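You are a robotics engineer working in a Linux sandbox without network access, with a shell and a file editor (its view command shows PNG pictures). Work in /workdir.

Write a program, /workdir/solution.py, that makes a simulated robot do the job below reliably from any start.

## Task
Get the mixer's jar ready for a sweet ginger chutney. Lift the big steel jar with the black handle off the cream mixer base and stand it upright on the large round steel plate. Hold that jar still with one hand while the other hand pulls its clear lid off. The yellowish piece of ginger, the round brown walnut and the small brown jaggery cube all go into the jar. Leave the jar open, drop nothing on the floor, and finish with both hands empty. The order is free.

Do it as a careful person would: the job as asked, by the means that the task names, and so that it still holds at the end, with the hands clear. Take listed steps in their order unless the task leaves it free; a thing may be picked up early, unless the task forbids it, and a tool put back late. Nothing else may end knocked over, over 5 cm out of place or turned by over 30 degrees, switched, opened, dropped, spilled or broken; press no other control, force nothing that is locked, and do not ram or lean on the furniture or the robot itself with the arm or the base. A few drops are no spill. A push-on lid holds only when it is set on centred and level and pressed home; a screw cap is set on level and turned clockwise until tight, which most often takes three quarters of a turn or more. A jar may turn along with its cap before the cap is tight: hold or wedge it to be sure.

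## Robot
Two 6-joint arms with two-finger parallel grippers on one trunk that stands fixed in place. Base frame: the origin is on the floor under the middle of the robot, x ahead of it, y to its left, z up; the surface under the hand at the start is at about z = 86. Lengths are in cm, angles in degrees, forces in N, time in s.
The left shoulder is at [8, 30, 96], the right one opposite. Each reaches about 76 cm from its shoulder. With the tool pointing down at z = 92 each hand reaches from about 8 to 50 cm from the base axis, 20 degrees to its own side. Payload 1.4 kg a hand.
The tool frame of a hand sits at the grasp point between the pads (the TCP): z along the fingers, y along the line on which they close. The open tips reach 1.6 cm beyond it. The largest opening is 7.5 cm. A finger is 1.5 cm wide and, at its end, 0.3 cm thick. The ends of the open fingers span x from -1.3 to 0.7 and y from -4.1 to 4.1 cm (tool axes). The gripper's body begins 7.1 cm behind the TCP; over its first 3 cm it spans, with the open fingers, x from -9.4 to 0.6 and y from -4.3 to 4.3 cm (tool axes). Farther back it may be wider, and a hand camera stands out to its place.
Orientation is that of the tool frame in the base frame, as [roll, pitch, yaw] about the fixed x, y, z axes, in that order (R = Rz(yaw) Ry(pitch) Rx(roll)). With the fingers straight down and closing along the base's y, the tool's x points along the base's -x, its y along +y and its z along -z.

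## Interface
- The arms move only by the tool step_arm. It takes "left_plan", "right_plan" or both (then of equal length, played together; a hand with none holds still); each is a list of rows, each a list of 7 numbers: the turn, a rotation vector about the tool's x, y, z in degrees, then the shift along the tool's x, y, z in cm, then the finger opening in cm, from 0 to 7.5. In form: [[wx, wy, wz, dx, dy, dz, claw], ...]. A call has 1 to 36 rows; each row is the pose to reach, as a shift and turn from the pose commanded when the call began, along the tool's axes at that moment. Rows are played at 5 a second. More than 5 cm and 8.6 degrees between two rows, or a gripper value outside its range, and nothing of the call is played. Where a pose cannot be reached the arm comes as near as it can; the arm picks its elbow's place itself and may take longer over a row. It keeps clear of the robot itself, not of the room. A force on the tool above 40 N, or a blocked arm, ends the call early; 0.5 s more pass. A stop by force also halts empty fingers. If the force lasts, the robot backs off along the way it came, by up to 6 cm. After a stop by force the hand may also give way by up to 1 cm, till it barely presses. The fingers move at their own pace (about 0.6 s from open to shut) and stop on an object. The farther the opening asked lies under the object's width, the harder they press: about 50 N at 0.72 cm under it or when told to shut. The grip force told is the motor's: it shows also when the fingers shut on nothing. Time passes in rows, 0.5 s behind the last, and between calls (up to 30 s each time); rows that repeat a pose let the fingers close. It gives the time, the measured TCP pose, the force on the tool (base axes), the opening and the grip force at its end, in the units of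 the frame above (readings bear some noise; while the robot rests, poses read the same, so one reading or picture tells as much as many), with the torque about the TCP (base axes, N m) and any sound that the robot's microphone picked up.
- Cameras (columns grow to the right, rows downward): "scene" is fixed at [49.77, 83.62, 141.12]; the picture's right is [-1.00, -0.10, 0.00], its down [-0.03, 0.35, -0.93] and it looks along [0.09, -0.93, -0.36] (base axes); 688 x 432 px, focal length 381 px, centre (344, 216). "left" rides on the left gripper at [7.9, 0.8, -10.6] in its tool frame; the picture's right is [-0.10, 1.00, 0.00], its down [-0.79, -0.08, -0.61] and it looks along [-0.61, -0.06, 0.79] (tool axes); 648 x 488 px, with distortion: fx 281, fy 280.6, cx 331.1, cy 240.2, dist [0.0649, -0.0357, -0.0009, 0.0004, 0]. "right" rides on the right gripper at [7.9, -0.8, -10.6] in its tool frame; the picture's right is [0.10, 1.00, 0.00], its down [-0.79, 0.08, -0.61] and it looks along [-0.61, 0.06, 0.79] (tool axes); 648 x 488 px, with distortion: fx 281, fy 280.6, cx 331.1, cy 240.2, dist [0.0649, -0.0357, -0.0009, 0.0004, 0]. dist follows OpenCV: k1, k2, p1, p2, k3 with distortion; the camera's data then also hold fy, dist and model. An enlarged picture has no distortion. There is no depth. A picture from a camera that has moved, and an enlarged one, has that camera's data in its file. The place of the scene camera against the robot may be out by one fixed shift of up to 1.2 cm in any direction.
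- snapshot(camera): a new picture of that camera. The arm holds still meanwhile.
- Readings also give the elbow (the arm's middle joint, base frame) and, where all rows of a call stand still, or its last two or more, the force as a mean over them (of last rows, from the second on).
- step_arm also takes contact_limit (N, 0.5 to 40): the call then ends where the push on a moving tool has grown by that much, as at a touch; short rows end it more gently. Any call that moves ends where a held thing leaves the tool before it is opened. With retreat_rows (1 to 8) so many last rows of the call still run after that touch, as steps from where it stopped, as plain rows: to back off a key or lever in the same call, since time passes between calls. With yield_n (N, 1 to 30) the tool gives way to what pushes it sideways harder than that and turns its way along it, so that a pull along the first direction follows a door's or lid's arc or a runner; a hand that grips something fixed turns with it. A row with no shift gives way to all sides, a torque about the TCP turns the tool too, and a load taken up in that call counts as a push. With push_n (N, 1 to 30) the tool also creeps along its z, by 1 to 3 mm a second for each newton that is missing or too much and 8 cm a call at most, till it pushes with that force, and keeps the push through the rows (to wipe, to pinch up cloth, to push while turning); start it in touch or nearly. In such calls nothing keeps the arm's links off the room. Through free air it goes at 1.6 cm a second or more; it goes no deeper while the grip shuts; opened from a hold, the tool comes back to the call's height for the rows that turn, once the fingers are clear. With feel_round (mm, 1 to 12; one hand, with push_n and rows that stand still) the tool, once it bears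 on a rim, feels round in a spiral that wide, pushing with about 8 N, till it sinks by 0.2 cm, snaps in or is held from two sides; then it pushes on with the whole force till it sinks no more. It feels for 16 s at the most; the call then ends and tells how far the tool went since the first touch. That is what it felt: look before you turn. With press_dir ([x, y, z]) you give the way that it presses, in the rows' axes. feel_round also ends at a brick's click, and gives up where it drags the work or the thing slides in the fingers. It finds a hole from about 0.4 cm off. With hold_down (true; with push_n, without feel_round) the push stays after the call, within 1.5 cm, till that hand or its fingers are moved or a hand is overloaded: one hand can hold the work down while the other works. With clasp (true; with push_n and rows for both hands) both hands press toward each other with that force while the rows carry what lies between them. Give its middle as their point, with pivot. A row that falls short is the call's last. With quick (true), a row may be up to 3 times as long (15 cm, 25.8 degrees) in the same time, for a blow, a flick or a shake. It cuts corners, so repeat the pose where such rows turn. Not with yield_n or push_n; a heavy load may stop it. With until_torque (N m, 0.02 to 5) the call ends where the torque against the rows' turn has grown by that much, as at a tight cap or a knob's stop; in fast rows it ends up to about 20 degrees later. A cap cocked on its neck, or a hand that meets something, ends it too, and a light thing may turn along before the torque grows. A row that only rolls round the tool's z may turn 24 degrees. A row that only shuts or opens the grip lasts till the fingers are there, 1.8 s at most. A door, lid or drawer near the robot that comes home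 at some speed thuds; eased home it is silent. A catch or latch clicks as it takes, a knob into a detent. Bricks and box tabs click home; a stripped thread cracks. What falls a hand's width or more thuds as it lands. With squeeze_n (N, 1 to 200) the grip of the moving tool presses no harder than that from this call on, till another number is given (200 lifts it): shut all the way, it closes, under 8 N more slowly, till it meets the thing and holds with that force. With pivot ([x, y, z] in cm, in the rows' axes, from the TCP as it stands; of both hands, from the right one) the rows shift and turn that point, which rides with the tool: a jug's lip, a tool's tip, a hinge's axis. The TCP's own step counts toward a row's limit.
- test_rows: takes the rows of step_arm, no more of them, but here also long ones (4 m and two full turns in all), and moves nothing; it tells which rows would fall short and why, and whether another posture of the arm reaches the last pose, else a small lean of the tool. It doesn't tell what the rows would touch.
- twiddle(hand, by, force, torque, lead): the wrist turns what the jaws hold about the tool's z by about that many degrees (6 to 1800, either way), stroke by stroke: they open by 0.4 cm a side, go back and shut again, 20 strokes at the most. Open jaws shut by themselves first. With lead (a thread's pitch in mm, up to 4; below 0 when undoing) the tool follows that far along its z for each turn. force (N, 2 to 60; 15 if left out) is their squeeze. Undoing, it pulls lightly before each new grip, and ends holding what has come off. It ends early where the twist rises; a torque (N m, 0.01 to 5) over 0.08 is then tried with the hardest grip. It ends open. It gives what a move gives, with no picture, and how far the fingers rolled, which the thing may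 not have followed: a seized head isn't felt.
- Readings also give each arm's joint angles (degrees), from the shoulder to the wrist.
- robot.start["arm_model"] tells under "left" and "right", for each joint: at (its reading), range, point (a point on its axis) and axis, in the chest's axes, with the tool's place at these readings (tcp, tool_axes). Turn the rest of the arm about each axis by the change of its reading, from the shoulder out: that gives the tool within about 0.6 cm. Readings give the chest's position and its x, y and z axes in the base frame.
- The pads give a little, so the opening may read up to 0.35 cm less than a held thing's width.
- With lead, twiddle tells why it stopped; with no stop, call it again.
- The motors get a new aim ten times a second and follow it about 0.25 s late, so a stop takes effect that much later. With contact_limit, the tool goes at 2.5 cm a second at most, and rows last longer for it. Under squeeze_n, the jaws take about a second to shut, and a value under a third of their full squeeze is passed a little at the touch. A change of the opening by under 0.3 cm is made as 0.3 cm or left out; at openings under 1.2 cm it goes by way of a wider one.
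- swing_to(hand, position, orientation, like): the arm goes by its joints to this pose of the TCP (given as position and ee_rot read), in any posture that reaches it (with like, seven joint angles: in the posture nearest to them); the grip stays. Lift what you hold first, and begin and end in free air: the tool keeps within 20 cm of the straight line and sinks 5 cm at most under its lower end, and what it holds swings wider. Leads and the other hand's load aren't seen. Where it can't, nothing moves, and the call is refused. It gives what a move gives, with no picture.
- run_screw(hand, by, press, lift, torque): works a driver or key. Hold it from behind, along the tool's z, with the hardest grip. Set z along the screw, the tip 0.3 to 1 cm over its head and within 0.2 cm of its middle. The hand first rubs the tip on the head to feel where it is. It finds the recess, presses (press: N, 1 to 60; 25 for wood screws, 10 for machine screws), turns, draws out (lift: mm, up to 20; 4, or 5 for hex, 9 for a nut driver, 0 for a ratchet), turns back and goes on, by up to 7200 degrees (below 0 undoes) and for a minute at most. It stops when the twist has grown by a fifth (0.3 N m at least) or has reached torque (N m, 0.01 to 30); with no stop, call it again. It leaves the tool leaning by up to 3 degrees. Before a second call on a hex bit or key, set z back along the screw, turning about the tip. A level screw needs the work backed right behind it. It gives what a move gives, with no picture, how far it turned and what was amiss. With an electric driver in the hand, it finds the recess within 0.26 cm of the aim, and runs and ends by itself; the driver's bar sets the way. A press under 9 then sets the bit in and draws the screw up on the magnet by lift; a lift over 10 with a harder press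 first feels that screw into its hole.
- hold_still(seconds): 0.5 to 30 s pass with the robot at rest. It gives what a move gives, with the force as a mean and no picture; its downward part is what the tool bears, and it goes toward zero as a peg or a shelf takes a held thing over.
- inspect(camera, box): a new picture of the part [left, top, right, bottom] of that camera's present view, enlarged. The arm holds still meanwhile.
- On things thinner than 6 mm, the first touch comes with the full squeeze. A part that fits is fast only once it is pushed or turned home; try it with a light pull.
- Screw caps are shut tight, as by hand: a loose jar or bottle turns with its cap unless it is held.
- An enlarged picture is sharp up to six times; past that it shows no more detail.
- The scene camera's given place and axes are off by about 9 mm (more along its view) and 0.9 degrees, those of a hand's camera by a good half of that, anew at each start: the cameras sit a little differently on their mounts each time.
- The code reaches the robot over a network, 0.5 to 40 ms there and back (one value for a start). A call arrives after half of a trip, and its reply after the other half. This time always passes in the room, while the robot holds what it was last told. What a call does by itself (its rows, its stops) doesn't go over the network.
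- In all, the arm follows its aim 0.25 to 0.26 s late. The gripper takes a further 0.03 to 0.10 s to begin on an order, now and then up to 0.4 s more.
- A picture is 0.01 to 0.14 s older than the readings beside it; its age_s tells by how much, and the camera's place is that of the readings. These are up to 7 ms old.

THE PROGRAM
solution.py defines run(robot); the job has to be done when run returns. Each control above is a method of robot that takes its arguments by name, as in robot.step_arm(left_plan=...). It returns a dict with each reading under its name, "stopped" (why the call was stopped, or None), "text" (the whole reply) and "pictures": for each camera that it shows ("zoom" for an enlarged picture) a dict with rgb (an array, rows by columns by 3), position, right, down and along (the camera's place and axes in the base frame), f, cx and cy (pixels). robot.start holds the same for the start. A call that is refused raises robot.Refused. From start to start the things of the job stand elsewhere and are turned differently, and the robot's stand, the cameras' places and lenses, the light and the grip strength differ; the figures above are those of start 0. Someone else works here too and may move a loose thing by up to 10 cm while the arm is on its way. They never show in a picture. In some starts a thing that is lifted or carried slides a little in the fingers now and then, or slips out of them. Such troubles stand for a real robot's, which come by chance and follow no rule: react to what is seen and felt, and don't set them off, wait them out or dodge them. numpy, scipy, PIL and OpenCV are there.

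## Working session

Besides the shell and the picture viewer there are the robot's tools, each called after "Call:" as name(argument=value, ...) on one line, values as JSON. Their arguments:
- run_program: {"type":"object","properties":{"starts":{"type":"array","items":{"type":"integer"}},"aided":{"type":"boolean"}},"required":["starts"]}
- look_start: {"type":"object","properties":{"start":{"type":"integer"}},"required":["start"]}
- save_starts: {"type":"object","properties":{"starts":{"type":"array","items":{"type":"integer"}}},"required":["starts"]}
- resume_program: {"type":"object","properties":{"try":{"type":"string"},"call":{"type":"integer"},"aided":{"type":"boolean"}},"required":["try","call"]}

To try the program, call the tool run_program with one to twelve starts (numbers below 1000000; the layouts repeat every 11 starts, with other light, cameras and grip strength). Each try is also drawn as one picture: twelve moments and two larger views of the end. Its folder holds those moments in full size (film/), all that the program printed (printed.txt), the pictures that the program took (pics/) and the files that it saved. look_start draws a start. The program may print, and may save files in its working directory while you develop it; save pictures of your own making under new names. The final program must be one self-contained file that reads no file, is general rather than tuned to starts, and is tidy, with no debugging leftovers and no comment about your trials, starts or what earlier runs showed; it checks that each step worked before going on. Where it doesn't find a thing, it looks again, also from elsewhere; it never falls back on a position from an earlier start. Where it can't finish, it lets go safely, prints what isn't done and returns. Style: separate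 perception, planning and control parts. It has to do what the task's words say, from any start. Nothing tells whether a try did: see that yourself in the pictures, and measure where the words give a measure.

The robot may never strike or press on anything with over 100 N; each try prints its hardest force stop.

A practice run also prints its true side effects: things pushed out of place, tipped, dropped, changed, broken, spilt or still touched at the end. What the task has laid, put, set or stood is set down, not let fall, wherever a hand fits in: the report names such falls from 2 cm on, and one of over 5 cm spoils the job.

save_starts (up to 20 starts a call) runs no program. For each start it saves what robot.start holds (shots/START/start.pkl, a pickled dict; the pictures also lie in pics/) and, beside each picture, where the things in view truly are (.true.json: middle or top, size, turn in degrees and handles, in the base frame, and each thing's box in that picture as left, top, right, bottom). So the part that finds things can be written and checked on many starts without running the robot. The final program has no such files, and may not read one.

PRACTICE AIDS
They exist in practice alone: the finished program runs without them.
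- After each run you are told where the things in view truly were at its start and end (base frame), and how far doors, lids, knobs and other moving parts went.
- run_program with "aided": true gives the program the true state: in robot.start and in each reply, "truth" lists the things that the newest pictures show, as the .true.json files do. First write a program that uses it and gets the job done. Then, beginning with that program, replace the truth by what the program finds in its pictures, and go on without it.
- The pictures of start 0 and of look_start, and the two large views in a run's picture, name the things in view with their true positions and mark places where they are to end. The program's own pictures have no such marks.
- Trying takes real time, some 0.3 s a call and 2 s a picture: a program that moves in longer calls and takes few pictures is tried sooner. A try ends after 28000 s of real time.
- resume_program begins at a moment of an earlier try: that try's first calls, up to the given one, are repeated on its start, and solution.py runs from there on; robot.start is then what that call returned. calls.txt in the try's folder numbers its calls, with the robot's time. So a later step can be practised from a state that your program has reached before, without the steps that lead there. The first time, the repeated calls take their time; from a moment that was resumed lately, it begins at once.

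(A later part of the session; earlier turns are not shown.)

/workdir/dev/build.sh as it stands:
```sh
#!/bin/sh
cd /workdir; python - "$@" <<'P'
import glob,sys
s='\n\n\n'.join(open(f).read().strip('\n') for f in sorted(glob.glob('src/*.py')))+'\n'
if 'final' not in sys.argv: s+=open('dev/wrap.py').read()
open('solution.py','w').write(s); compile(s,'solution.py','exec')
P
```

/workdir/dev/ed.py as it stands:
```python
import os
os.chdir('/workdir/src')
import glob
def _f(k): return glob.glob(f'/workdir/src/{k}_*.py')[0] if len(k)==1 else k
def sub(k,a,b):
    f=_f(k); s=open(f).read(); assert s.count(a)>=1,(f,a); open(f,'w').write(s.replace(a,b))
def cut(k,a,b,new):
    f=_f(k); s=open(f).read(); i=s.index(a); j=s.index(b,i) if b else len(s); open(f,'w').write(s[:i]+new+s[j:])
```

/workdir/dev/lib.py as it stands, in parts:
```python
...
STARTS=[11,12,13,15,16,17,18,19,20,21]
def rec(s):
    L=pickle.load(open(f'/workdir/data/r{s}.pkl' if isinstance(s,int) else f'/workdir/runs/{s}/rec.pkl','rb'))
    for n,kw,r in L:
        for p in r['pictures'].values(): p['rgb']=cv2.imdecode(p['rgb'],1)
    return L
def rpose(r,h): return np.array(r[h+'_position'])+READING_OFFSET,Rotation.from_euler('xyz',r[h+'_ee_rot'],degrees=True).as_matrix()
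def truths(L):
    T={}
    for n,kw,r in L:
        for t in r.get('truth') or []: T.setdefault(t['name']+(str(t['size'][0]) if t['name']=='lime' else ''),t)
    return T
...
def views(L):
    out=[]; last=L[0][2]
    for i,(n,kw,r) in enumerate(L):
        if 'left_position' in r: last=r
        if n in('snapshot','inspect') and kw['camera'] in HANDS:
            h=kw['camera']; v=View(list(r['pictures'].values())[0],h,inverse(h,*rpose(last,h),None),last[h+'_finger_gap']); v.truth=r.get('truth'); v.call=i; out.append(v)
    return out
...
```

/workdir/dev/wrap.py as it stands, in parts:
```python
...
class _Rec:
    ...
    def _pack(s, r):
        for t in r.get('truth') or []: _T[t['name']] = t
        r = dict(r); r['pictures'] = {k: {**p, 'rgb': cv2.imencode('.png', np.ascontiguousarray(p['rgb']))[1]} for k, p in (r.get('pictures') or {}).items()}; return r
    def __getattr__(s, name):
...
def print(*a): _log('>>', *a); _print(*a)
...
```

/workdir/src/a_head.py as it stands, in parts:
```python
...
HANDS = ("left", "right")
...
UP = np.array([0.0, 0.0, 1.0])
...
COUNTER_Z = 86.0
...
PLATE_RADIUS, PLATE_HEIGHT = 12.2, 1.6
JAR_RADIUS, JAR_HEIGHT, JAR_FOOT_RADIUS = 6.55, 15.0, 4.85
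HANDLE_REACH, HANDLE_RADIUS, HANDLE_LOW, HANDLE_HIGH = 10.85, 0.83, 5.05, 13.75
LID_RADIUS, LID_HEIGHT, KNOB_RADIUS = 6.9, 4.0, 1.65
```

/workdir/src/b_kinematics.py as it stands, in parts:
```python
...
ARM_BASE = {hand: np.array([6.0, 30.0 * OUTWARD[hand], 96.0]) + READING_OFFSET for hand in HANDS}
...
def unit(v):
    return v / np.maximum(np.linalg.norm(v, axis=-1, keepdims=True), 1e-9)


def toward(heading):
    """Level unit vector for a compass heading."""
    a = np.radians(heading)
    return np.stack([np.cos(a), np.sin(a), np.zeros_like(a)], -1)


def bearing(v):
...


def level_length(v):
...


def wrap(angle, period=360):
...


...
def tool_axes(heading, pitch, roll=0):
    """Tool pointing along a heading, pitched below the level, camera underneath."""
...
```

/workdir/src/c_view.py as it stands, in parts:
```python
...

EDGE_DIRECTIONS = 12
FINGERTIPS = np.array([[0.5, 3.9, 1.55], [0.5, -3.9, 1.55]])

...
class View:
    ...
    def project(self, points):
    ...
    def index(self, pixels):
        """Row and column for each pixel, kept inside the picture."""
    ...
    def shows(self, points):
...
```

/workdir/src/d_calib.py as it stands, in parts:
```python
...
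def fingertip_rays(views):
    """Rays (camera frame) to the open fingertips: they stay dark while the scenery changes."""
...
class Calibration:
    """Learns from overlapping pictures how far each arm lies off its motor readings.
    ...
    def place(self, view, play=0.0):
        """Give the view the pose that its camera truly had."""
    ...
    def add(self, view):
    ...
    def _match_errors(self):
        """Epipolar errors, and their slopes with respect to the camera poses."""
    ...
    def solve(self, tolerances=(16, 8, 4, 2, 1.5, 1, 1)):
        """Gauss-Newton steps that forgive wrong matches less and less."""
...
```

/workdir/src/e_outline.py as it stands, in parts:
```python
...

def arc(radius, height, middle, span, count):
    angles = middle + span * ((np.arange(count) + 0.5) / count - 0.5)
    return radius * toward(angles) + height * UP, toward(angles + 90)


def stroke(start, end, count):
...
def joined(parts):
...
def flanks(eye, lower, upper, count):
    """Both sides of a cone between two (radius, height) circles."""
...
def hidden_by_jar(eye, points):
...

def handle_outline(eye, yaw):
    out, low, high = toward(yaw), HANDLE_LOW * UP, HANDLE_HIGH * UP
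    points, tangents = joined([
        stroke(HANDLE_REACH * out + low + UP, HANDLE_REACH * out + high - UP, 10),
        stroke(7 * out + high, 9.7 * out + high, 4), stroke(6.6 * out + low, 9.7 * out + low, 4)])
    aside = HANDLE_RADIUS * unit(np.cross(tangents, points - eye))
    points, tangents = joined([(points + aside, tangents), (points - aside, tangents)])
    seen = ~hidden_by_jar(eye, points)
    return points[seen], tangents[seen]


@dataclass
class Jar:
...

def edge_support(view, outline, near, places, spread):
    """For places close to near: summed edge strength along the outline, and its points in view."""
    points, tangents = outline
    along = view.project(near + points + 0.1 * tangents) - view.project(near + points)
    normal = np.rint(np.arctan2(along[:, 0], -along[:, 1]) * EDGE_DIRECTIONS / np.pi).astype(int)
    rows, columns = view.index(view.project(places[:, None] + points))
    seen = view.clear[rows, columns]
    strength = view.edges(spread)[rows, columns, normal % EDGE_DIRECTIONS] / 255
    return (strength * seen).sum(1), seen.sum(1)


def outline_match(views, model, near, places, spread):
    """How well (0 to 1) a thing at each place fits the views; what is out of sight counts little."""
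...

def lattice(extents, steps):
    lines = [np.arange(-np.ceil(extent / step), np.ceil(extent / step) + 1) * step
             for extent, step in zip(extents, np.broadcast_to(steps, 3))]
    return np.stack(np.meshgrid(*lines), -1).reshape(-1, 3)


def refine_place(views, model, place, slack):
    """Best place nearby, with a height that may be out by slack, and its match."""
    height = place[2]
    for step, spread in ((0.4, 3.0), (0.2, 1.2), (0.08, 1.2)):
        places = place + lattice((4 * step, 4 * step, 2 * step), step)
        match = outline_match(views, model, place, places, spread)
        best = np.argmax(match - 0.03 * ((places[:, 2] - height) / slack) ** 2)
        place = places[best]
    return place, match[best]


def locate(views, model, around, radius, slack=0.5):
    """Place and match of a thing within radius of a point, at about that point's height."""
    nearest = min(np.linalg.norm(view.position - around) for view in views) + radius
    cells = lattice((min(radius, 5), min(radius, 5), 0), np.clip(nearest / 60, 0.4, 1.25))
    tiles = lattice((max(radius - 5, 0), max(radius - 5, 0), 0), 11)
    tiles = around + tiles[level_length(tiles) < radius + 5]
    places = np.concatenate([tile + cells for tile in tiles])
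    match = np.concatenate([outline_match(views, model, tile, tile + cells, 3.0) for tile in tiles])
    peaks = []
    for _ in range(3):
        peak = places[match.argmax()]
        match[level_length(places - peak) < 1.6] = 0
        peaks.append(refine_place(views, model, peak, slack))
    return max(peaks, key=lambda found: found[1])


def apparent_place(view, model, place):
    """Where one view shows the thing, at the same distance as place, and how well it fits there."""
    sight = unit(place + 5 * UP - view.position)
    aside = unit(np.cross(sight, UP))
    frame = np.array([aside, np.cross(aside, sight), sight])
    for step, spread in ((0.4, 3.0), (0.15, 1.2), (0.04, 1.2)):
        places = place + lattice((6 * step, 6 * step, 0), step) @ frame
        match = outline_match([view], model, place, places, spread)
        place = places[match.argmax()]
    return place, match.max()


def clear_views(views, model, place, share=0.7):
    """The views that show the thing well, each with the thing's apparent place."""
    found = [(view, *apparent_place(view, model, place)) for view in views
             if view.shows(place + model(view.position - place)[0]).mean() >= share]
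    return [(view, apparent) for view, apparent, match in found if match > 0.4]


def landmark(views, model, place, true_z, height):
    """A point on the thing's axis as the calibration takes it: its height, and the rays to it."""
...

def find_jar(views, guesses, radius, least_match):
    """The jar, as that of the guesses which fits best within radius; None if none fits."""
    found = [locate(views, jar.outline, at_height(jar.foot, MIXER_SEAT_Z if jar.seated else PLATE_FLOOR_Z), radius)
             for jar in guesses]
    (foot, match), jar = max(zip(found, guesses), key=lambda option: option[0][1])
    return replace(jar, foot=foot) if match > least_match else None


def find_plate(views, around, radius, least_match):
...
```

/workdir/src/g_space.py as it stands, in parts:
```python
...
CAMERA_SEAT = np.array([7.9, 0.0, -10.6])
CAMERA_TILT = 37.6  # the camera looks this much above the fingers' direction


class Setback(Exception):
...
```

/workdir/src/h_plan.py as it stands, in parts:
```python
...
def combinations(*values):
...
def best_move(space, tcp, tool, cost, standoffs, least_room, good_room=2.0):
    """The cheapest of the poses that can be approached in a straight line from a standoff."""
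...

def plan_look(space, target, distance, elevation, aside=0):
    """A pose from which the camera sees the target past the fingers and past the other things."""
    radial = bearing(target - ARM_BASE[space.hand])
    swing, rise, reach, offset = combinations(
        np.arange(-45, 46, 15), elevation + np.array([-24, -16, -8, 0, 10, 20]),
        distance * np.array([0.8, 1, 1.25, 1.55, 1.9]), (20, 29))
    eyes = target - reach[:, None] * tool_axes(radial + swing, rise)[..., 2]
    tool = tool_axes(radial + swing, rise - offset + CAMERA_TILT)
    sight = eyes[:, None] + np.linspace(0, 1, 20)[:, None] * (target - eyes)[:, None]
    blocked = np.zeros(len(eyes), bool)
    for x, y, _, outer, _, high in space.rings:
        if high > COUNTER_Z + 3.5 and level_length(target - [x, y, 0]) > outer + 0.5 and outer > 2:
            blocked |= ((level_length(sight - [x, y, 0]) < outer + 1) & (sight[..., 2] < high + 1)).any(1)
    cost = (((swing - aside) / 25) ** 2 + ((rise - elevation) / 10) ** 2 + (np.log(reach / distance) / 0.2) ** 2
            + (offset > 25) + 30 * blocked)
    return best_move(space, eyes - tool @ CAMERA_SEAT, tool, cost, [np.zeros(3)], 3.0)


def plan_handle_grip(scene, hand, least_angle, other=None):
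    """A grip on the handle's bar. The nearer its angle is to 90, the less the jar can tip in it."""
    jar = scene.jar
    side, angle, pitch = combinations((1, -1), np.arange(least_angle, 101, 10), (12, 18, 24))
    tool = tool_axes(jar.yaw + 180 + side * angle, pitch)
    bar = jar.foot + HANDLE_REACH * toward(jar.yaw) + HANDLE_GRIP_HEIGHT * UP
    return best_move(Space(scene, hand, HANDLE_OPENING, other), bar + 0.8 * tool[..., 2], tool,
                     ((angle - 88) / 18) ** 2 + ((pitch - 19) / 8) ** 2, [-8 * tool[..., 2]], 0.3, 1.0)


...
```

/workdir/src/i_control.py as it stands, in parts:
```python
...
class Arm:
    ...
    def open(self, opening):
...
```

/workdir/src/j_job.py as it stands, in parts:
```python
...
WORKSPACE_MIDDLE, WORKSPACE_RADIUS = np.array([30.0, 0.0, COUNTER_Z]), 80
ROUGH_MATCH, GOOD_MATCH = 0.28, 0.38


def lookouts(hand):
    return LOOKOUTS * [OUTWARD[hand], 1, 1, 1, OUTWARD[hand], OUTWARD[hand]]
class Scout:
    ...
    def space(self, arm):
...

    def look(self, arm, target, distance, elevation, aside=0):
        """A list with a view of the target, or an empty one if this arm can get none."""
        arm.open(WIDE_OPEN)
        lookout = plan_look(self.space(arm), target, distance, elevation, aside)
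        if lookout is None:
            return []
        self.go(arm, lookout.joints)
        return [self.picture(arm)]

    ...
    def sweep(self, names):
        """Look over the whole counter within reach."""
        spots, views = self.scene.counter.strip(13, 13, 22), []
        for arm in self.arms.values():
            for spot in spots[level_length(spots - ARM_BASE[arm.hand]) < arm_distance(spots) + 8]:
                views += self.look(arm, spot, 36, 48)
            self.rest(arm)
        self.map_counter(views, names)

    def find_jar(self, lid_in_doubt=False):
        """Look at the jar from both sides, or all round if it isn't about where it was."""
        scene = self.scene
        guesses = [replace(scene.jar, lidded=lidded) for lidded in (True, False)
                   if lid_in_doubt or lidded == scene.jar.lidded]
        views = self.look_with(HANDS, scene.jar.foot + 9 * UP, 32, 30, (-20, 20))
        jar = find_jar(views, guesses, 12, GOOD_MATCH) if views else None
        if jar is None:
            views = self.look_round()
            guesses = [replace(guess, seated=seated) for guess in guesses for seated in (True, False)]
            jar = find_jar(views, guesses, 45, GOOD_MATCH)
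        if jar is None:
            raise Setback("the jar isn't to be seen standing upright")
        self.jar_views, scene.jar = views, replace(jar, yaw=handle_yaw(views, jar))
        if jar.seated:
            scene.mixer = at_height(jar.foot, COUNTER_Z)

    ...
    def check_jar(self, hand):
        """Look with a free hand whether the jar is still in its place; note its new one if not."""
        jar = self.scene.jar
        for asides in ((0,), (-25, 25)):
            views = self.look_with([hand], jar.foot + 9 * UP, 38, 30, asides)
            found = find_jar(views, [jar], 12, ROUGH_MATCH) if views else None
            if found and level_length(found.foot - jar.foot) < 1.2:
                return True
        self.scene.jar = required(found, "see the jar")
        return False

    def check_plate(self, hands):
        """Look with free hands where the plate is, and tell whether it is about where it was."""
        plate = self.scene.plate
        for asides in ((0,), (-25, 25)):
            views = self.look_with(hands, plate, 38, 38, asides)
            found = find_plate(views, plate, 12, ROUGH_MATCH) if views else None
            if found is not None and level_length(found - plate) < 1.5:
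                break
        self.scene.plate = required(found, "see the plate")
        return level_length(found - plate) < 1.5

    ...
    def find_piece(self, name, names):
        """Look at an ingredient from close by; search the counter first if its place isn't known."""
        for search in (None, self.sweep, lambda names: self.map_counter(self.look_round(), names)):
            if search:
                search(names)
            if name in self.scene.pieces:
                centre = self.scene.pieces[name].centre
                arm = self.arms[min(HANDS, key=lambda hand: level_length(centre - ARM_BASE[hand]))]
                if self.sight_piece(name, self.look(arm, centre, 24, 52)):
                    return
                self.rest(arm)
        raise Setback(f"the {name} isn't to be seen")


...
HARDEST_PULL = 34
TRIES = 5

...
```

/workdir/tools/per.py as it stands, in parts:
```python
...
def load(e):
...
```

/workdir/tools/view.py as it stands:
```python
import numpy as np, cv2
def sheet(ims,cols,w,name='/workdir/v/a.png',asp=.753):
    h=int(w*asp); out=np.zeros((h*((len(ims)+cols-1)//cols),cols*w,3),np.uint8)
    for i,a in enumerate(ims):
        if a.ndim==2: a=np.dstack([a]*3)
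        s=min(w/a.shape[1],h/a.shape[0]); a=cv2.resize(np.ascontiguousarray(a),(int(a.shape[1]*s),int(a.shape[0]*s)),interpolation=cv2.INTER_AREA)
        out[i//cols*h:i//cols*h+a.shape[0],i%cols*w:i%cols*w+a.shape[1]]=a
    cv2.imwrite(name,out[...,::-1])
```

```bash
cd /workdir; head -75 runs/016_start12/trace.txt
```

```text
 34     loc lidded n16 [ 67.5 -20.3 101. ] m 0.44
 34     loc plate n16 [58.6  6.8 86.3] m 0.62
 34     loc lidded n16 [ 67.3 -20.4 100.9] m 0.52
 34     loc plate n16 [58.8  6.8 86.1] m 0.63
 34     loc lidded n16 [ 67.4 -20.5 100.9] m 0.53
 34     loc plate n16 [58.8  6.8 86.1] m 0.63
 34   map n16 g[56.7 36.9] f1 t0.6 w[58.5 28.7] f0 t1.0 j[65.4 23.5] f1 t0.8 clutter 3110 562
 34 MOVE_JAR [] cpu 9
 43     loc lidded n4 [ 68.2 -20.6 100.7] m 0.30
 75     loc lidded n16 [ 67.5 -20.7 100.9] m 0.52
 75     loc lidded n16 [ 22.5 -41.   86.4] m 0.18
 75   jar [ 67.5 -20.7 100.9] 117 lid 1 true [ 68.  -18.7 101. ] 119.0 tilt 0
 81     loc plate n2 [58.9  6.5 86.3] m 0.57
 81   plate [58.9  6.5 86.3] True true [59.4, 8.4, 86.8] 179.0
 83     loc lidded n1 [ 67.7 -20.5 101. ] m 0.43
 83   jar [ 67.7 -20.5 101. ] 119 lid 1 true [ 68.  -18.7 101. ] 119.0 tilt 0
 86   in r [ 63.3 -10.9 108.9] hd 9 p 18 err [-0.  -0.2  0.2] trim [0. 0. 0. 0. 0. 0.] c 1.6
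 87     gap handle 1.44 z 109.0 lift 0.0
 89     gap handle 1.44 z 113.8 lift 4.7
 93     loc plate n1 [58.6  6.9 86.3] m 0.50
 93   plate [58.6  6.9 86.3] True true [59.4, 8.4, 86.8] 179.0
 93     gap handle 1.44 z 99.4 lift 4.7
 95   let_go r [50.5 12.5 94.6] err [0.1 0.1 0.1]
 99 OPEN_JAR [] cpu 25
122   map n10 g[56.4 37.2] f5 t0.9 w[58.3 28.6] f1 t0.8 j[65.4 23.5] f3 t0.6 clutter 2576 349
132     loc lidded n4 [58.9  6.6 86.5] m 0.38
132     loc open n4 [58.8  6.6 86.4] m 0.38
132   jar [58.9  6.6 86.5] 111 lid 1 true [59.1  8.3 86.4] 149.0 tilt 0
134     loc lidded n1 [59.   6.4 86.5] m 0.43
134   jar [59.   6.4 86.5] -25 lid 1 true [59.2  8.1 86.4] 149.0 tilt 0
134 >> Setback in trying to pull the lid off: found no way to grip the handle.
134 CLEAR_HANDS [] cpu 35
134   let_go l [48.5 16.9 97.4] err [0.3 0.3 0.5]
135   let_go r [ 30.3 -30.1 115.8] err [ 0.1 -0.1 -0.4]
136 OPEN_JAR [] cpu 36
158   map n10 g[56.3 37.2] f4 t0.9 w[58.2 28.7] f1 t0.8 j[65.3 23.5] f2 t0.6 clutter 2643 363
168     loc lidded n4 [58.9  6.5 86.4] m 0.34
168     loc open n4 [58.9  6.5 86.2] m 0.35
200     loc lidded n16 [ 16.6  30.4 101.1] m 0.23
200     loc lidded n16 [58.9  6.5 86.4] m 0.40
200     loc open n16 [ 16.5  29.9 101.1] m 0.24
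200     loc open n16 [58.8  6.5 86.3] m 0.37
200   jar [58.9  6.5 86.4] 111 lid 1 true [59.2  8.1 86.4] 149.0 tilt 0
202     loc lidded n1 [59.1  6.4 86.3] m 0.43
202   jar [59.1  6.4 86.3] 60 lid 1 true [59.2  8.1 86.4] 150.0 tilt 0
202 >> Setback in trying to pull the lid off: found no way to grip the handle.
202 CLEAR_HANDS [] cpu 58
202   let_go l [48.2 16.8 97. ] err [0.1 0.3 0.3]
203   let_go r [ 30.3 -30.  115.7] err [ 0.1 -0.  -0.5]
204 OPEN_JAR [] cpu 58
226   map n10 g[56.2 37.2] f4 t0.9 w[58.1 28.7] f1 t0.8 j[65.1 23.5] f2 t0.6 clutter 2812 395
236     loc lidded n4 [58.8  6.4 86.4] m 0.32
236     loc open n4 [58.8  6.5 86.3] m 0.33
268     loc lidded n16 [ 17.7  30.4 100.9] m 0.22
268     loc lidded n16 [58.9  6.6 86.3] m 0.37
268     loc open n16 [ 14.1  30.1 101. ] m 0.23
268     loc open n16 [58.8  6.6 86.2] m 0.36
268 >> Setback in trying to pull the lid off: the jar isn't to be seen standing upright.
268 CLEAR_HANDS [] cpu 82
268   let_go l [ 30.2  30.  116.2] err [-0.  0. -0.]
269   let_go r [ 30.4 -30.1 115.7] err [ 0.1 -0.1 -0.4]
270 OPEN_JAR [] cpu 82
292   map n10 g[56.1 37.3] f5 t0.9 w[58.  28.8] f1 t0.8 j[65.1 23.6] f2 t0.6 clutter 2771 374
302     loc lidded n4 [58.9  6.7 86.3] m 0.34
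302     loc open n4 [58.8  6.7 86.2] m 0.36
334     loc lidded n16 [ 16.2  30.5 100.9] m 0.24
334     loc lidded n16 [58.8  6.7 86.3] m 0.36
334     loc open n16 [ 16.1  29.9 101.1] m 0.24
334     loc open n16 [58.8  6.7 86.2] m 0.36
334 >> Setback in trying to pull the lid off: the jar isn't to be seen standing upright.
334 CLEAR_HANDS [] cpu 111
334   let_go l [ 30.1  30.  116.1] err [-0.1 -0.  -0.1]
335   let_go r [ 30.3 -30.1 115.8] err [ 0.  -0.1 -0.3]
336 OPEN_JAR [] cpu 111
358   map n10 g[56.  37.4] f4 t0.9 w[58. 29.] f2 t0.8 j[65.  23.8] f2 t0.6 clutter 2752 384
```

```bash
cd /workdir/dev; cat >> lib.py <<'E'

def scouted(run):
    """All views of a recorded run, calibrated as the program would."""
    f=f'/workdir/data/v_{run}.pkl'
    if not os.path.exists(f):
        L=rec(run); V=views(L); C=Calibration(); T={}; W=V[:16]
        for i,(n,kw,r) in enumerate(L):
            for t in r.get('truth') or []: T[t['name']]=t
            for v in V:
                if v.call==i: v.truth=dict(T)
        for v in W: C.add(v)
        for h in HANDS:
            X=[v for v in W if v.hand==h]; r=fingertip_rays(X)
            if r is not None: C.fingertips[h]=(X[0].mount,r)
        C.solve(); j=find_jar(W,[Jar(WORKSPACE_MIDDLE)],80,0); p=find_plate(W,WORKSPACE_MIDDLE,80,0)
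        for _ in range(2):
            C.landmarks=[landmark(W,j.outline,j.foot,101,9),landmark(W,plate_outline,p,86,1.6)]; C.solve((8,4,2,1,1)); j,p=find_jar(W,[j],3,0),find_plate(W,p,3,0)
        for v in V[16:70]: C.add(v)
        C.solve((6,3,2,1,1)); pickle.dump(V[:70],open(f,'wb'))
    return pickle.load(open(f,'rb'))
def overlay(v,foot,models,rad=16,size=420):
    im=v.rgb; c=v.project(foot+9*UP); k=v.focal[0]*rad/((foot+9*UP-v.position)@v.axes[:,2]); s=size/2/k
    M=np.array([[-s,0,size/2+s*c[0]],[0,-s,size/2+s*c[1]]]); out=cv2.warpAffine(im,M,(size,size),flags=cv2.INTER_CUBIC)
    out=(255*(out/255.)**.7).astype(np.uint8)
    for m in models:
        P,Tn=m(v.position-foot)
        for p,t in zip(P,Tn):
            st,n=edge_support(v,(p[None],t[None]),foot,foot[None],1.2); u=M@np.r_[v.project(foot+p),1]
            cv2.circle(out,(int(u[0]),int(u[1])),1,(0,0,255) if not n[0] else (0,255,0) if st[0]>.35 else (255,0,0),-1)
    return out
E
cat > t15.py <<'E'
from lib import *
V=scouted('016_start12'); print([(v.call,v.hand[0]) for v in V]); ims=[]
for calls,j in (((36,38,41,43,83),Jar(np.array([67.5,-20.5,101]),119)),((124,125,126,127,128,129,130,131,132,134),Jar(np.array([58.9,6.6,86.4]),149,True,False))):
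    W=[v for v in V if v.call in calls or calls[0]<=v.call<=calls[3]]; j=find_jar(W,[j],3,0); print(j)
    ims+=[overlay(v,j.foot,[j.outline,lambda e:handle_outline(e,j.yaw)]) for v in W]
sheet(ims,4,400,asp=1)
E
python t15.py
```

```text
Traceback (most recent call last):
  File "/workdir/dev/t15.py", line 2, in <module>
    V=scouted('016_start12'); print([(v.call,v.hand[0]) for v in V]); ims=[]
  File "/workdir/dev/lib.py", line 66, in scouted
    L=rec(run); V=views(L); C=Calibration(); T={}; W=V[:16]
  File "/workdir/dev/lib.py", line 8, in rec
    L=pickle.load(open(f'/workdir/data/r{s}.pkl' if isinstance(s,int) else f'/workdir/runs/{s}/rec.pkl','rb'))
                  ~~~~^^^^^^^^^^^^^^^^^^^^^^^^^^^^^^^^^^^^^^^^^^^^^^^^^^^^^^^^^^^^^^^^^^^^^^^^^^^^^^^^^^^^^^^
FileNotFoundError: [Errno 2] No such file or directory: '/workdir/runs/016_start12/rec.pkl'
```

View /workdir/v/a.png

```text
The path /workdir/v/a.png does not exist. Please provide a valid path.
```

```bash
cd /workdir; ls -la runs/016_start12 | head -20; ls runs/016_start12/pics | wc -l; du -sh runs/016_start12 runs; ls runs/016_start12/pics | sed -n '40,46p'; cat runs/016_start12/pics/036_left.json; echo; head -5 runs/016_start12/calls.txt | cut -c1-300; ls -la data/r11.pkl; tail -3 runs/016_start12/printed.txt
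```

```text
total 1740
drwxr-xr-x  4 agent agent    4096 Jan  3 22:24 .
drwxr-xr-x 38 agent agent    4096 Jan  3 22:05 ..
-rw-r--r--  1 agent agent    8317 Jan  1  1970 calls.txt
drwxr-xr-x  2 agent agent    4096 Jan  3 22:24 film
-rw-r--r--  1 agent agent 1631422 Jan  1  1970 film.png
drwxr-xr-x  2 agent agent   16384 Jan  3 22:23 pics
-rw-r--r--  1 agent agent     511 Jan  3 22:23 printed.txt
-rw-r--r--  1 agent agent   94142 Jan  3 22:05 solution.py
-rw-r--r--  1 agent agent    4781 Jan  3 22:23 trace.txt
358
81M	runs/016_start12
551M	runs
046_left.png
047_left.json
047_left.png
051_right.json
051_right.png
053_right.json
053_right.png

1 3.2 s step_arm
2 6.3 s step_arm
3 9.0 s step_arm
4 9.0 s snapshot
5 12.1 s step_arm
-rw-r--r-- 1 agent agent 11001670 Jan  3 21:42 data/r11.pkl
Setback in trying to pull the lid off: the jar isn't to be seen standing upright.
Setback in trying to pull the lid off: the jar isn't to be seen standing upright.
Not done: pull the lid off; put the ginger into the jar; put the walnut into the jar; put the jaggery cube into the jar.cat: runs/016_start12/pics/036_left.json: No such file or directory
```

```bash
cd /workdir; ls runs/016_start12/pics/*.png | sed 's/.*\///;s/.png//' | head -45 | tr '\n' ' '; cat runs/016_start12/pics/047_left.json; echo; grep snapshot runs/016_start12/calls.txt | head -42 | cut -d' ' -f1 | tr '\n' ' '
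```

```text
000_left 000_right 000_scene 005_left 008_left 010_left 013_left 015_left 018_left 020_left 023_left 025_right 028_right 030_right 033_right 035_right 038_right 040_right 043_right 046_left 047_left 051_right 053_right 057_left 060_left 062_left 065_left 067_left 070_left 072_left 075_left 077_right 080_right 082_right 085_right 087_right 089_right 092_right 094_right 097_left 100_right 104_right 115_left 126_left 129_left {"position": [38.64, 5.67, 119.28], "right": [0.625, 0.7667, 0.1463], "down": [-0.2919, 0.0557, 0.9548], "along": [0.724, -0.6395, 0.2586], "f": 281.0, "cx": 331.1, "cy": 240.2, "fy": 280.6, "dist": [0.0649, -0.0357, -0.0009, 0.0004, 0], "model": "radial", "age_s": 0.085}
4 6 8 10 12 14 16 18 20 22 24 26 28 30 32 34 36 37 40 42 45 47 49 51 53 55 57 59 61 63 65 67 69 71 73 75 77 80 83 92 101 103 
```

```bash
cd /workdir/dev; python - <<'E'
from ed import *
sub('/workdir/dev/wrap.py',"{**p, 'rgb': cv2.imencode('.png', np.ascontiguousarray(p['rgb']))[1]}","{**p, 'rgb': None}")
cut('/workdir/dev/lib.py','def rec(s)','def rpose','''def rec(s):
    if isinstance(s,int):
        L=pickle.load(open(f'/workdir/data/r{s}.pkl','rb'))
        for n,kw,r in L:
            for p in r['pictures'].values(): p['rgb']=cv2.imdecode(p['rgb'],1)
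        return L
    L=pickle.load(open(f'/workdir/runs/{s}/rec.pkl','rb')); F=sorted((f for f in glob.glob(f'/workdir/runs/{s}/pics/*.png') if '/000_' not in f),key=lambda f:int(f.split('/')[-1].split('_')[0]))
    for f,p in zip(F,[p for n,kw,r in L[1:] for p in r['pictures'].values()]): p['rgb']=cv2.imread(f)[...,::-1].copy()
    return L
''')
E
python - <<'E'
from lib import *
import json
M={v.hand:v.mount for v in views(rec(12))}; L=[('start',{},{'pictures':{}})]
for f in sorted(glob.glob('../runs/016_start12/pics/*.json'))[3:75]:
    p=json.load(open(f)); h=f.split('_')[-1][:-5]; A=Rotation.from_matrix(np.transpose([p['right'],p['down'],p['along']])).as_matrix(); R=A@M[h][1].T; t=p['position']-R@M[h][0]
    r={'left_position':0,h+'_position':t,h+'_ee_rot':Rotation.from_matrix(R).as_euler('xyz',degrees=True),h+'_finger_gap':7.5,'pictures':{h:p}}; L.append(('snapshot',{'camera':h},r))
pickle.dump(L,open('../runs/016_start12/rec.pkl','wb'))
E
cat > t15.py <<'E'
from lib import *
V=scouted('016_start12'); ims=[]
for idx,j in (((16,18,19,38),Jar(np.array([67.5,-20.5,101]),119)),((50,51,52,53,54,42,43,48),Jar(np.array([58.9,6.6,86.4]),149,True,False))):
    W=[V[i] for i in idx]; j=find_jar(W,[j],3,0); print(j)
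    ims+=[overlay(v,j.foot,[j.outline,lambda e:handle_outline(e,j.yaw)]) for v in W]
sheet(ims,4,400,asp=1)
E
python t15.py
```

```text
Jar(foot=array([ 67.5, -20.3, 101.1]), yaw=119, lidded=True, seated=True)
Jar(foot=array([58.9,  6.7, 86.5]), yaw=149, lidded=True, seated=False)
```

View /workdir/v/a.png

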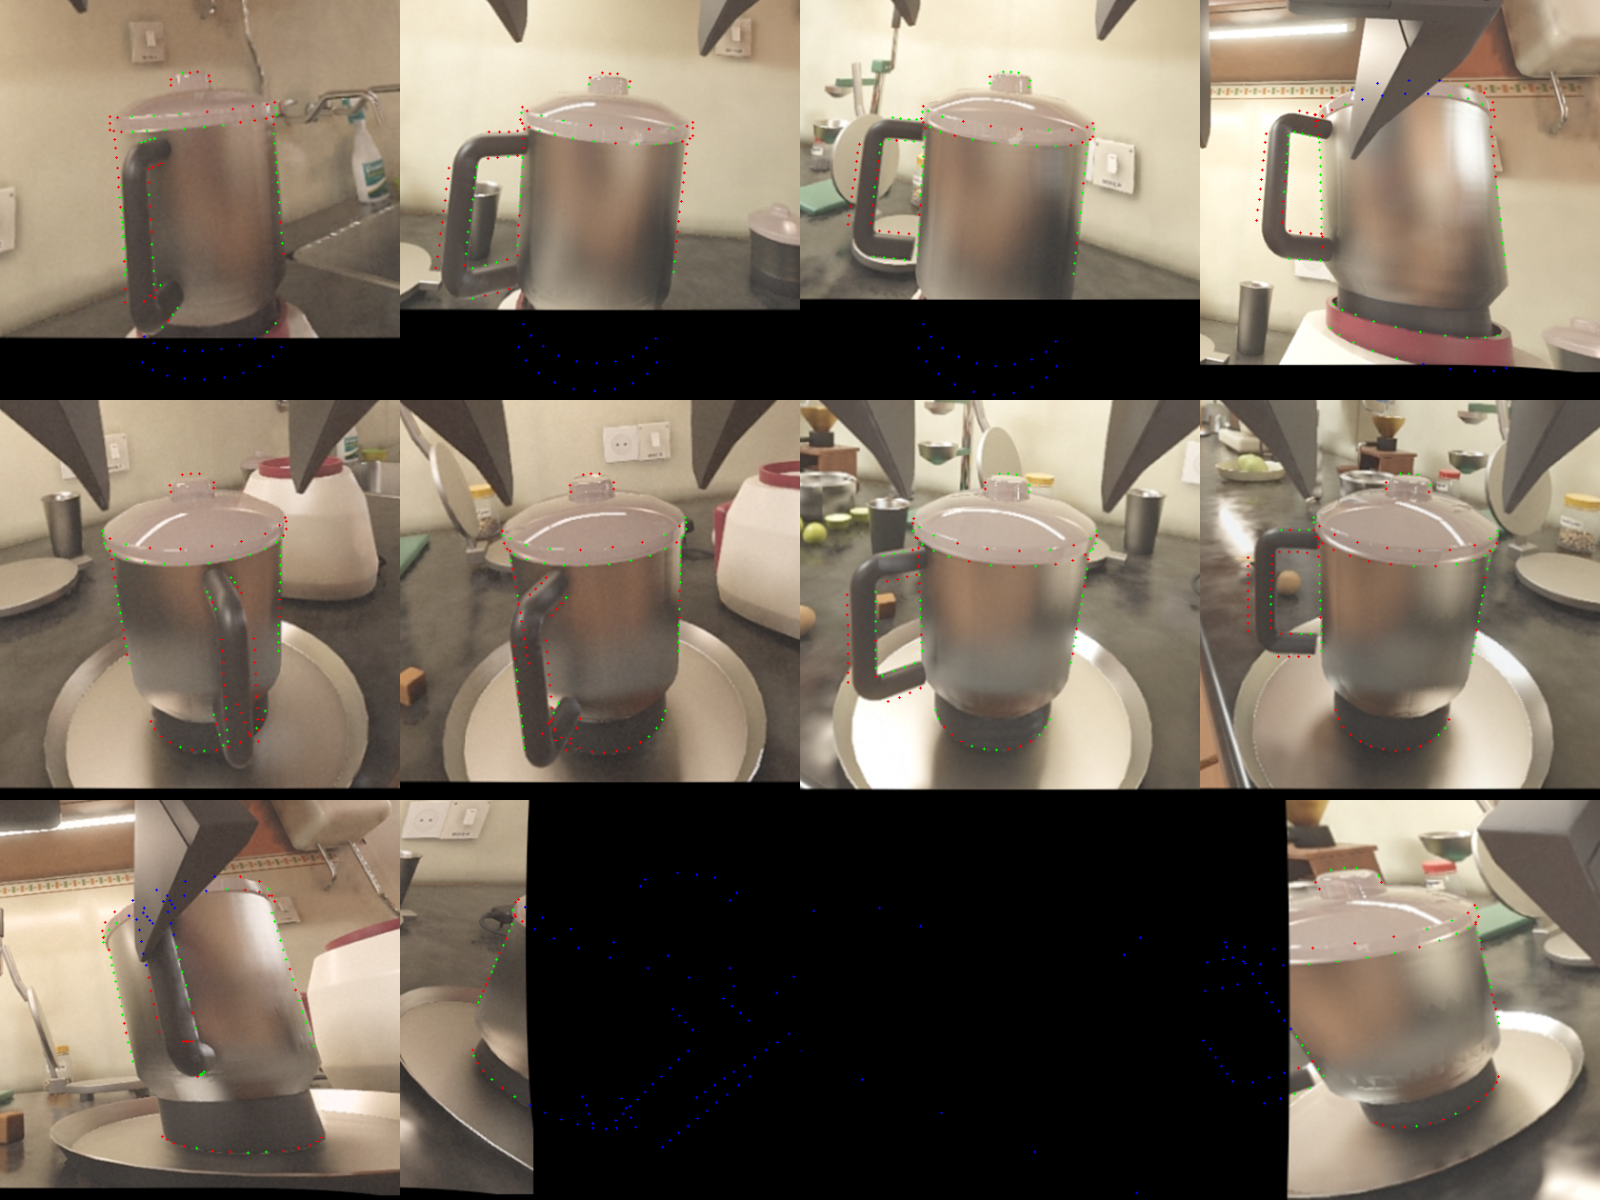

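```bash
cd /workdir/dev; cat > t16.py <<'E'
from lib import *
import copy
for s in (11,12,16,19,21):
    V=views(rec(s))[:22]; C=Calibration()
    for v in V: C.add(v)
    C.solve(); M0=C.matches; out=[]
    for k in (0.98,0.99,1,1.01,1.02):
        C.matches=[(a,b,unit(x*[1,1,k]),unit(y*[1,1,k])) for a,b,x,y in M0]; C.solve((4,2,1,1)); e=C._match_errors()[0]; out.append(round(float(np.log1p(e**2).mean()),3))
    print(s,V[0].focal,V[8].focal,out)
V=scouted('016_start12')
P=dict(r0=6.0,r1=6.55,lr=6.9,l0=15.,l1=16.,kr=1.65,kh=19.,fr=4.85,hr=10.85,ht=.83,lo=5.05,hi=13.75,s0=5.6,s1=5.4,sh=1.4)
def model(P,seated,yaw):
    def m(eye):
        globals().update(HANDLE_REACH=P['hr'],HANDLE_RADIUS=P['ht'],HANDLE_LOW=P['lo'],HANDLE_HIGH=P['hi']); f=bearing(eye)
        parts=[flanks(eye,(P['r0'],4.6),(P['r1'],14.6),14),arc(P['lr'],P['l0'],f,150,14),arc(P['lr'],P['l1'],f,150,10),flanks(eye,(P['kr'],17.8),(P['kr'],18.8),2),arc(1.5,P['kh'],f+180,80,3),handle_outline(eye,yaw)]
        return joined(parts+([arc(P['s0'],0,f,130,10),arc(P['s1'],P['sh'],f,130,10)] if seated else [arc(P['fr'],0,f,150,14)]))
    return m
S=[[V[i],np.array([67.5,-20.4,101]),True,119] for i in (16,18,19,38,20,23,24,25,26,28,31,32,33,34)]+[[V[i],np.array([58.9,6.7,86.4]),False,149] for i in (50,51,52,53,54,58,59,60,61,66,67,68)]
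S=[s for s in S if s[0].shows(s[1]+9*UP)]
def score(P): return np.mean([outline_match([v],model(P,se,y),p,p[None],1.2)[0] for v,p,se,y in S])
for it in range(3):
    for s in S:
        s[1]=apparent_place(s[0],model(P,s[2],s[3]),s[1])[0]
    for k in P:
        vals=P[k]+np.arange(-.4,.41,.05); sc=[score({**P,k:x}) for x in vals]; P[k]=round(float(vals[np.argmax(sc)]),2)
    print(round(score(P),3),P)
E
python t16.py
```

```text
11 [281.  280.6] [281.  280.6] [0.618, 0.593, 0.58, 0.578, 0.588]
12 [281.  280.6] [281.  280.6] [0.622, 0.591, 0.576, 0.577, 0.594]
16 [281.  280.6] [281.  280.6] [0.517, 0.492, 0.48, 0.481, 0.495]
19 [281.  280.6] [281.  280.6] [0.503, 0.488, 0.483, 0.489, 0.506]
21 [281.  280.6] [281.  280.6] [0.585, 0.557, 0.542, 0.542, 0.554]
0.396 {'r0': 6.0, 'r1': 6.5, 'lr': 6.85, 'l0': 15.0, 'l1': 16.0, 'kr': 1.65, 'kh': 18.85, 'fr': 4.95, 'hr': 10.45, 'ht': 0.43, 'lo': 4.65, 'hi': 13.35, 's0': 5.6, 's1': 5.4, 'sh': 1.4}
0.398 {'r0': 6.0, 'r1': 6.5, 'lr': 6.85, 'l0': 15.0, 'l1': 16.0, 'kr': 1.65, 'kh': 18.85, 'fr': 4.95, 'hr': 10.05, 'ht': 0.03, 'lo': 4.25, 'hi': 12.95, 's0': 5.6, 's1': 5.4, 'sh': 1.4}
0.398 {'r0': 6.0, 'r1': 6.5, 'lr': 6.85, 'l0': 15.0, 'l1': 16.0, 'kr': 1.65, 'kh': 18.85, 'fr': 4.95, 'hr': 9.65, 'ht': -0.37, 'lo': 3.85, 'hi': 12.55, 's0': 5.6, 's1': 5.4, 'sh': 1.4}
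```

```bash
cd /workdir/dev; sed -i 's/^for s in (11,12,16,19,21):/import lib\nfor s in ():/; s/globals().update/lib.__dict__.update/' t16.py; cat >> t16.py <<'E'
    for g in (True,False):
        G=[s for s in S if s[2]==g]; ys=G[0][3]+np.arange(-5,5.1,.5); y=ys[np.argmax([np.mean([outline_match([v],model(P,se,y),p,p[None],1.2)[0] for v,p,se,_ in G]) for y in ys])]; print(y)
        for s in G: s[3]=y
E
python t16.py
```

```text
0.429 {'r0': 6.0, 'r1': 6.5, 'lr': 6.85, 'l0': 15.0, 'l1': 16.0, 'kr': 1.65, 'kh': 18.85, 'fr': 4.95, 'hr': 10.6, 'ht': 0.73, 'lo': 5.0, 'hi': 13.7, 's0': 5.6, 's1': 5.4, 'sh': 1.4}
118.0
148.0
0.464 {'r0': 6.0, 'r1': 6.5, 'lr': 6.85, 'l0': 15.0, 'l1': 16.0, 'kr': 1.65, 'kh': 18.8, 'fr': 4.95, 'hr': 10.6, 'ht': 0.73, 'lo': 5.0, 'hi': 13.7, 's0': 5.7, 's1': 5.35, 'sh': 1.4}
118.0
148.0
0.465 {'r0': 6.0, 'r1': 6.5, 'lr': 6.85, 'l0': 15.0, 'l1': 16.0, 'kr': 1.65, 'kh': 18.85, 'fr': 4.95, 'hr': 10.6, 'ht': 0.73, 'lo': 4.95, 'hi': 13.75, 's0': 5.7, 's1': 5.35, 'sh': 1.4}
118.0
148.0
```

```bash
cd /workdir/dev; python - <<'E'
from ed import *
sub('a','JAR_RADIUS, JAR_HEIGHT, JAR_FOOT_RADIUS = 6.55, 15.0, 4.85','JAR_RADIUS, JAR_HEIGHT, JAR_FOOT_RADIUS = 6.5, 15.0, 4.95')
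sub('a','10.85, 0.83, 5.05, 13.75','10.6, 0.75, 5.0, 13.7')
sub('a','6.9, 4.0, 1.65','6.85, 3.9, 1.65')
cut('e','def edge_support','def lattice','''def edge_support(view, outline, near, places, blur):
    """For places close to near: summed edge strength along the outline, and its points in view.

    Edges count when they lie within about blur (cm) of the outline.
    """
    points, tangents = outline
    spread = blur * view.focal[0] / np.linalg.norm(near + points.mean(0) - view.position)
    edges = view.edges(min(EDGE_SPREADS, key=lambda option: abs(np.log(option / spread))))
    along = view.project(near + points + 0.1 * tangents) - view.project(near + points)
    normal = np.rint(np.arctan2(along[:, 0], -along[:, 1]) * EDGE_DIRECTIONS / np.pi).astype(int)
    rows, columns = view.index(view.project(places[:, None] + points))
    seen = view.clear[rows, columns]
    return (edges[rows, columns, normal % EDGE_DIRECTIONS] / 255 * seen).sum(1), seen.sum(1)


def outline_match(views, model, near, places, blur):
    """How well (0 to 1) a thing at each place fits the views; what is out of sight counts little."""
    total, weight = np.zeros(len(places)), np.full(len(places), 10.0)
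    for view in views:
        if unit(near - view.position) @ view.axes[:, 2] > 0.2:
            outline = model(view.position - near)
            strength, seen = edge_support(view, outline, near, places, blur)
            unseen = 0.5 * (len(outline[0]) - seen) / len(views)
            total += strength + 0.2 * unseen
            weight += seen + unseen
    return total / weight


''')
sub('c','EDGE_DIRECTIONS = 12\n','EDGE_DIRECTIONS, EDGE_SPREADS = 12, (1.2, 1.9, 3.0, 5.0)\n')
sub('e','''for step, spread in ((0.4, 3.0), (0.2, 1.2), (0.08, 1.2)):''','''for step, blur in ((0.4, COARSE), (0.2, FINE), (0.08, FINE)):''')
sub('e','''for step, spread in ((0.4, 3.0), (0.15, 1.2), (0.04, 1.2)):''','''for step, blur in ((0.3, COARSE), (0.12, FINE), (0.04, FINE)):''')
sub('e','places, spread)','places, blur)')
sub('e','tile + cells, 3.0)','tile + cells, COARSE)')
sub('e','''

def arc(''','''
COARSE, FINE = 0.55, 0.2  # how far an edge may lie off an outline


def arc(''')
cut('e','def handle_outline','@dataclass','''def handle_spine(eye, yaw):
    """The middle line of the handle's three bars, as far as the jar doesn't hide it."""
    out, low, high = toward(yaw), HANDLE_LOW * UP, HANDLE_HIGH * UP
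    points, tangents = joined([
        stroke(HANDLE_REACH * out + low + UP, HANDLE_REACH * out + high - UP, 10),
        stroke(7 * out + high, 9.5 * out + high, 4), stroke(6.6 * out + low, 9.5 * out + low, 4)])
    seen = ~hidden_by_jar(eye, points)
    return points[seen], tangents[seen]


''')
cut('e','def clear_views','def find_jar','''def clear_views(views, model, place, share, least_match):
    """The views that show this share of the thing, each with the thing's apparent place."""
    found = [(view, *apparent_place(view, model, place)) for view in views
             if view.shows(place + model(view.position - place)[0]).mean() >= share]
    return [(view, apparent) for view, apparent, match in found if match > least_match]


def landmark(views, model, place, true_z, height):
    """A point on the thing's axis as the calibration takes it: its height, and the rays to it."""
    return true_z + height, [(view, unit(apparent + height * UP - view.position) @ view.axes)
                             for view, apparent in clear_views(views, model, place, 0.7, 0.4)]


def handle_evidence(view, foot, yaw):
    """How much speaks for a dark bar with two edges where the handle would be."""
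    points, tangents = handle_spine(view.position - foot, yaw)
    aside = HANDLE_RADIUS * unit(np.cross(tangents, foot + points - view.position))
    evidence = 0.0
    for side in (aside, -aside) if len(points) else ():
        strength, seen = edge_support(view, (points + side, tangents), foot, foot[None], FINE)
        outer, inner = (view.index(view.project(foot + points + share * side)) for share in (1.6, 0.5))
        contrast = np.log((view.rgb[outer].mean(1) + 10) / (view.rgb[inner].mean(1) + 10))
        evidence += strength[0] - 0.4 * seen[0] + contrast.clip(-0.6, 0.4) @ (view.clear[outer] & view.clear[inner])
    return evidence


def handle_yaw(views, jar):
    """The likeliest yaw of the jar's handle; a hidden handle speaks neither for nor against one."""
    yaws = np.arange(-180, 180, 1.5)
    evidence = np.zeros(len(yaws)) if jar.yaw is None else 4 * np.exp(-(wrap(yaws - jar.yaw) / 25) ** 2)
    for view, foot in clear_views(views, jar.outline, jar.foot, 0.4, 0.25):
        evidence += [handle_evidence(view, foot, yaw) for yaw in yaws]
    return float(bearing(np.exp(evidence - evidence.max()) @ toward(yaws)))


''')
cut('h','def plan_look','def plan_handle_grip','''def plan_look(space, target, framing, aside):
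    """A pose from which the camera sees the target past the fingers and past the other things."""
    distance, elevation, size = framing
    radial = bearing(target - ARM_BASE[space.hand])
    swing, rise, reach = combinations(np.arange(-45, 46, 15), elevation + np.array([-24, -16, -8, 0, 10, 20]),
                                      distance * np.array([0.8, 1, 1.25, 1.55, 1.9]))
    eyes = target - reach[:, None] * tool_axes(radial + swing, rise)[..., 2]
    off_axis = CAMERA_HALF_ANGLE - np.degrees(size / reach)
    tool = tool_axes(radial + swing, rise - off_axis + CAMERA_TILT)
    sight = eyes[:, None] + np.linspace(0, 1, 20)[:, None] * (target - eyes)[:, None]
    blocked = np.zeros(len(eyes), bool)
    for x, y, _, outer, _, high in space.rings:
        if high > COUNTER_Z + 3.5 and level_length(target - [x, y, 0]) > outer + 0.5 and outer > 2:
            blocked |= ((level_length(sight - [x, y, 0]) < outer + 1) & (sight[..., 2] < high + 1)).any(1)
    cost = (((swing - aside) / 20) ** 2 + ((rise - elevation) / 12) ** 2 + (np.log(reach / distance) / 0.2) ** 2
            + 30 * blocked)
    return best_move(space, eyes - tool @ CAMERA_SEAT, tool, cost, [np.zeros(3)], 3.0)


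''')
sub('g',"CAMERA_TILT = 37.6  # the camera looks this much above the fingers' direction\n","CAMERA_TILT = 37.6  # the camera looks this much above the fingers' direction\nCAMERA_HALF_ANGLE = 38\n")
sub('j','def look(self, arm, target, distance, elevation, aside=0):','def look(self, arm, target, framing, aside=0):')
sub('j','target, distance, elevation','target, framing')
sub('j','spot, 36, 48)','spot, COUNTER_FRAMING)')
sub('j','9 * UP, 32, 30,','9 * UP, JAR_FRAMING,')
sub('j','9 * UP, 38, 30,','9 * UP, JAR_FRAMING,')
sub('j','plate, 38, 38,','plate, PLATE_FRAMING,')
sub('j','centre, 24, 52)','centre, PIECE_FRAMING)')
sub('j','ROUGH_MATCH, GOOD_MATCH = 0.28, 0.38\n','''ROUGH_MATCH, GOOD_MATCH = 0.28, 0.3
# How a thing is best looked at: from how far, from how high an angle, and with what room around it.
JAR_FRAMING, PLATE_FRAMING, PIECE_FRAMING, COUNTER_FRAMING = (36, 28, 11), (40, 38, 9), (24, 52, 4), (38, 48, 10)
''')
sub('j',"handle_yaw(views, jar))\n        if jar.seated","handle_yaw(views, jar))\n        if jar.seated")
sub('j','TRIES = 5','TRIES = 2')
E
cat > t15.py <<'E'
from lib import *
V=scouted('016_start12'); ims=[]
for idx,j in (((16,18,19,38),Jar(np.array([67.5,-20.5,101]),None)),((50,51,52,53,54),Jar(np.array([58.9,6.6,86.4]),None,True,False))):
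    W=[V[i] for i in idx]; print(locate(W,j.outline,j.foot,12),[locate([v],j.outline,j.foot,12) for v in W]); j=find_jar(W,[j],3,0); print(handle_yaw(W,j),[round(handle_yaw([v],j)) for v in W])
E
python t15.py
```

```text
(array([ 67.5, -20.3, 101.1]), np.float64(0.5042944785276073)) [(array([ 70. , -22. , 101.1]), np.float64(0.3806641731837243)), (array([ 68. , -20.2, 101. ]), np.float64(0.44686516581941427)), (array([ 67.7, -20.3, 101.1]), np.float64(0.4778019849915275)), (array([ 67.7, -20.4, 101.1]), np.float64(0.5890702087286527))]
118.50016983328032 [118, 120, 120, 119]
(array([58.9,  6.7, 86.5]), np.float64(0.5006111879734321)) [(array([58.9,  6.7, 86.4]), np.float64(0.44009227220299885)), (array([58.8,  6.8, 86.5]), np.float64(0.4125951557093426)), (array([59. ,  6.8, 86.5]), np.float64(0.4514878892733563)), (array([59. ,  6.7, 86.5]), np.float64(0.4614071510957324)), (array([59.1,  6.5, 86.4]), np.float64(0.613231959450447))]
147.19302686919949 [148, 147, 148, 148, 148]
```

```bash
cd /workdir; dev/build.sh
```

```text
(no output)
```

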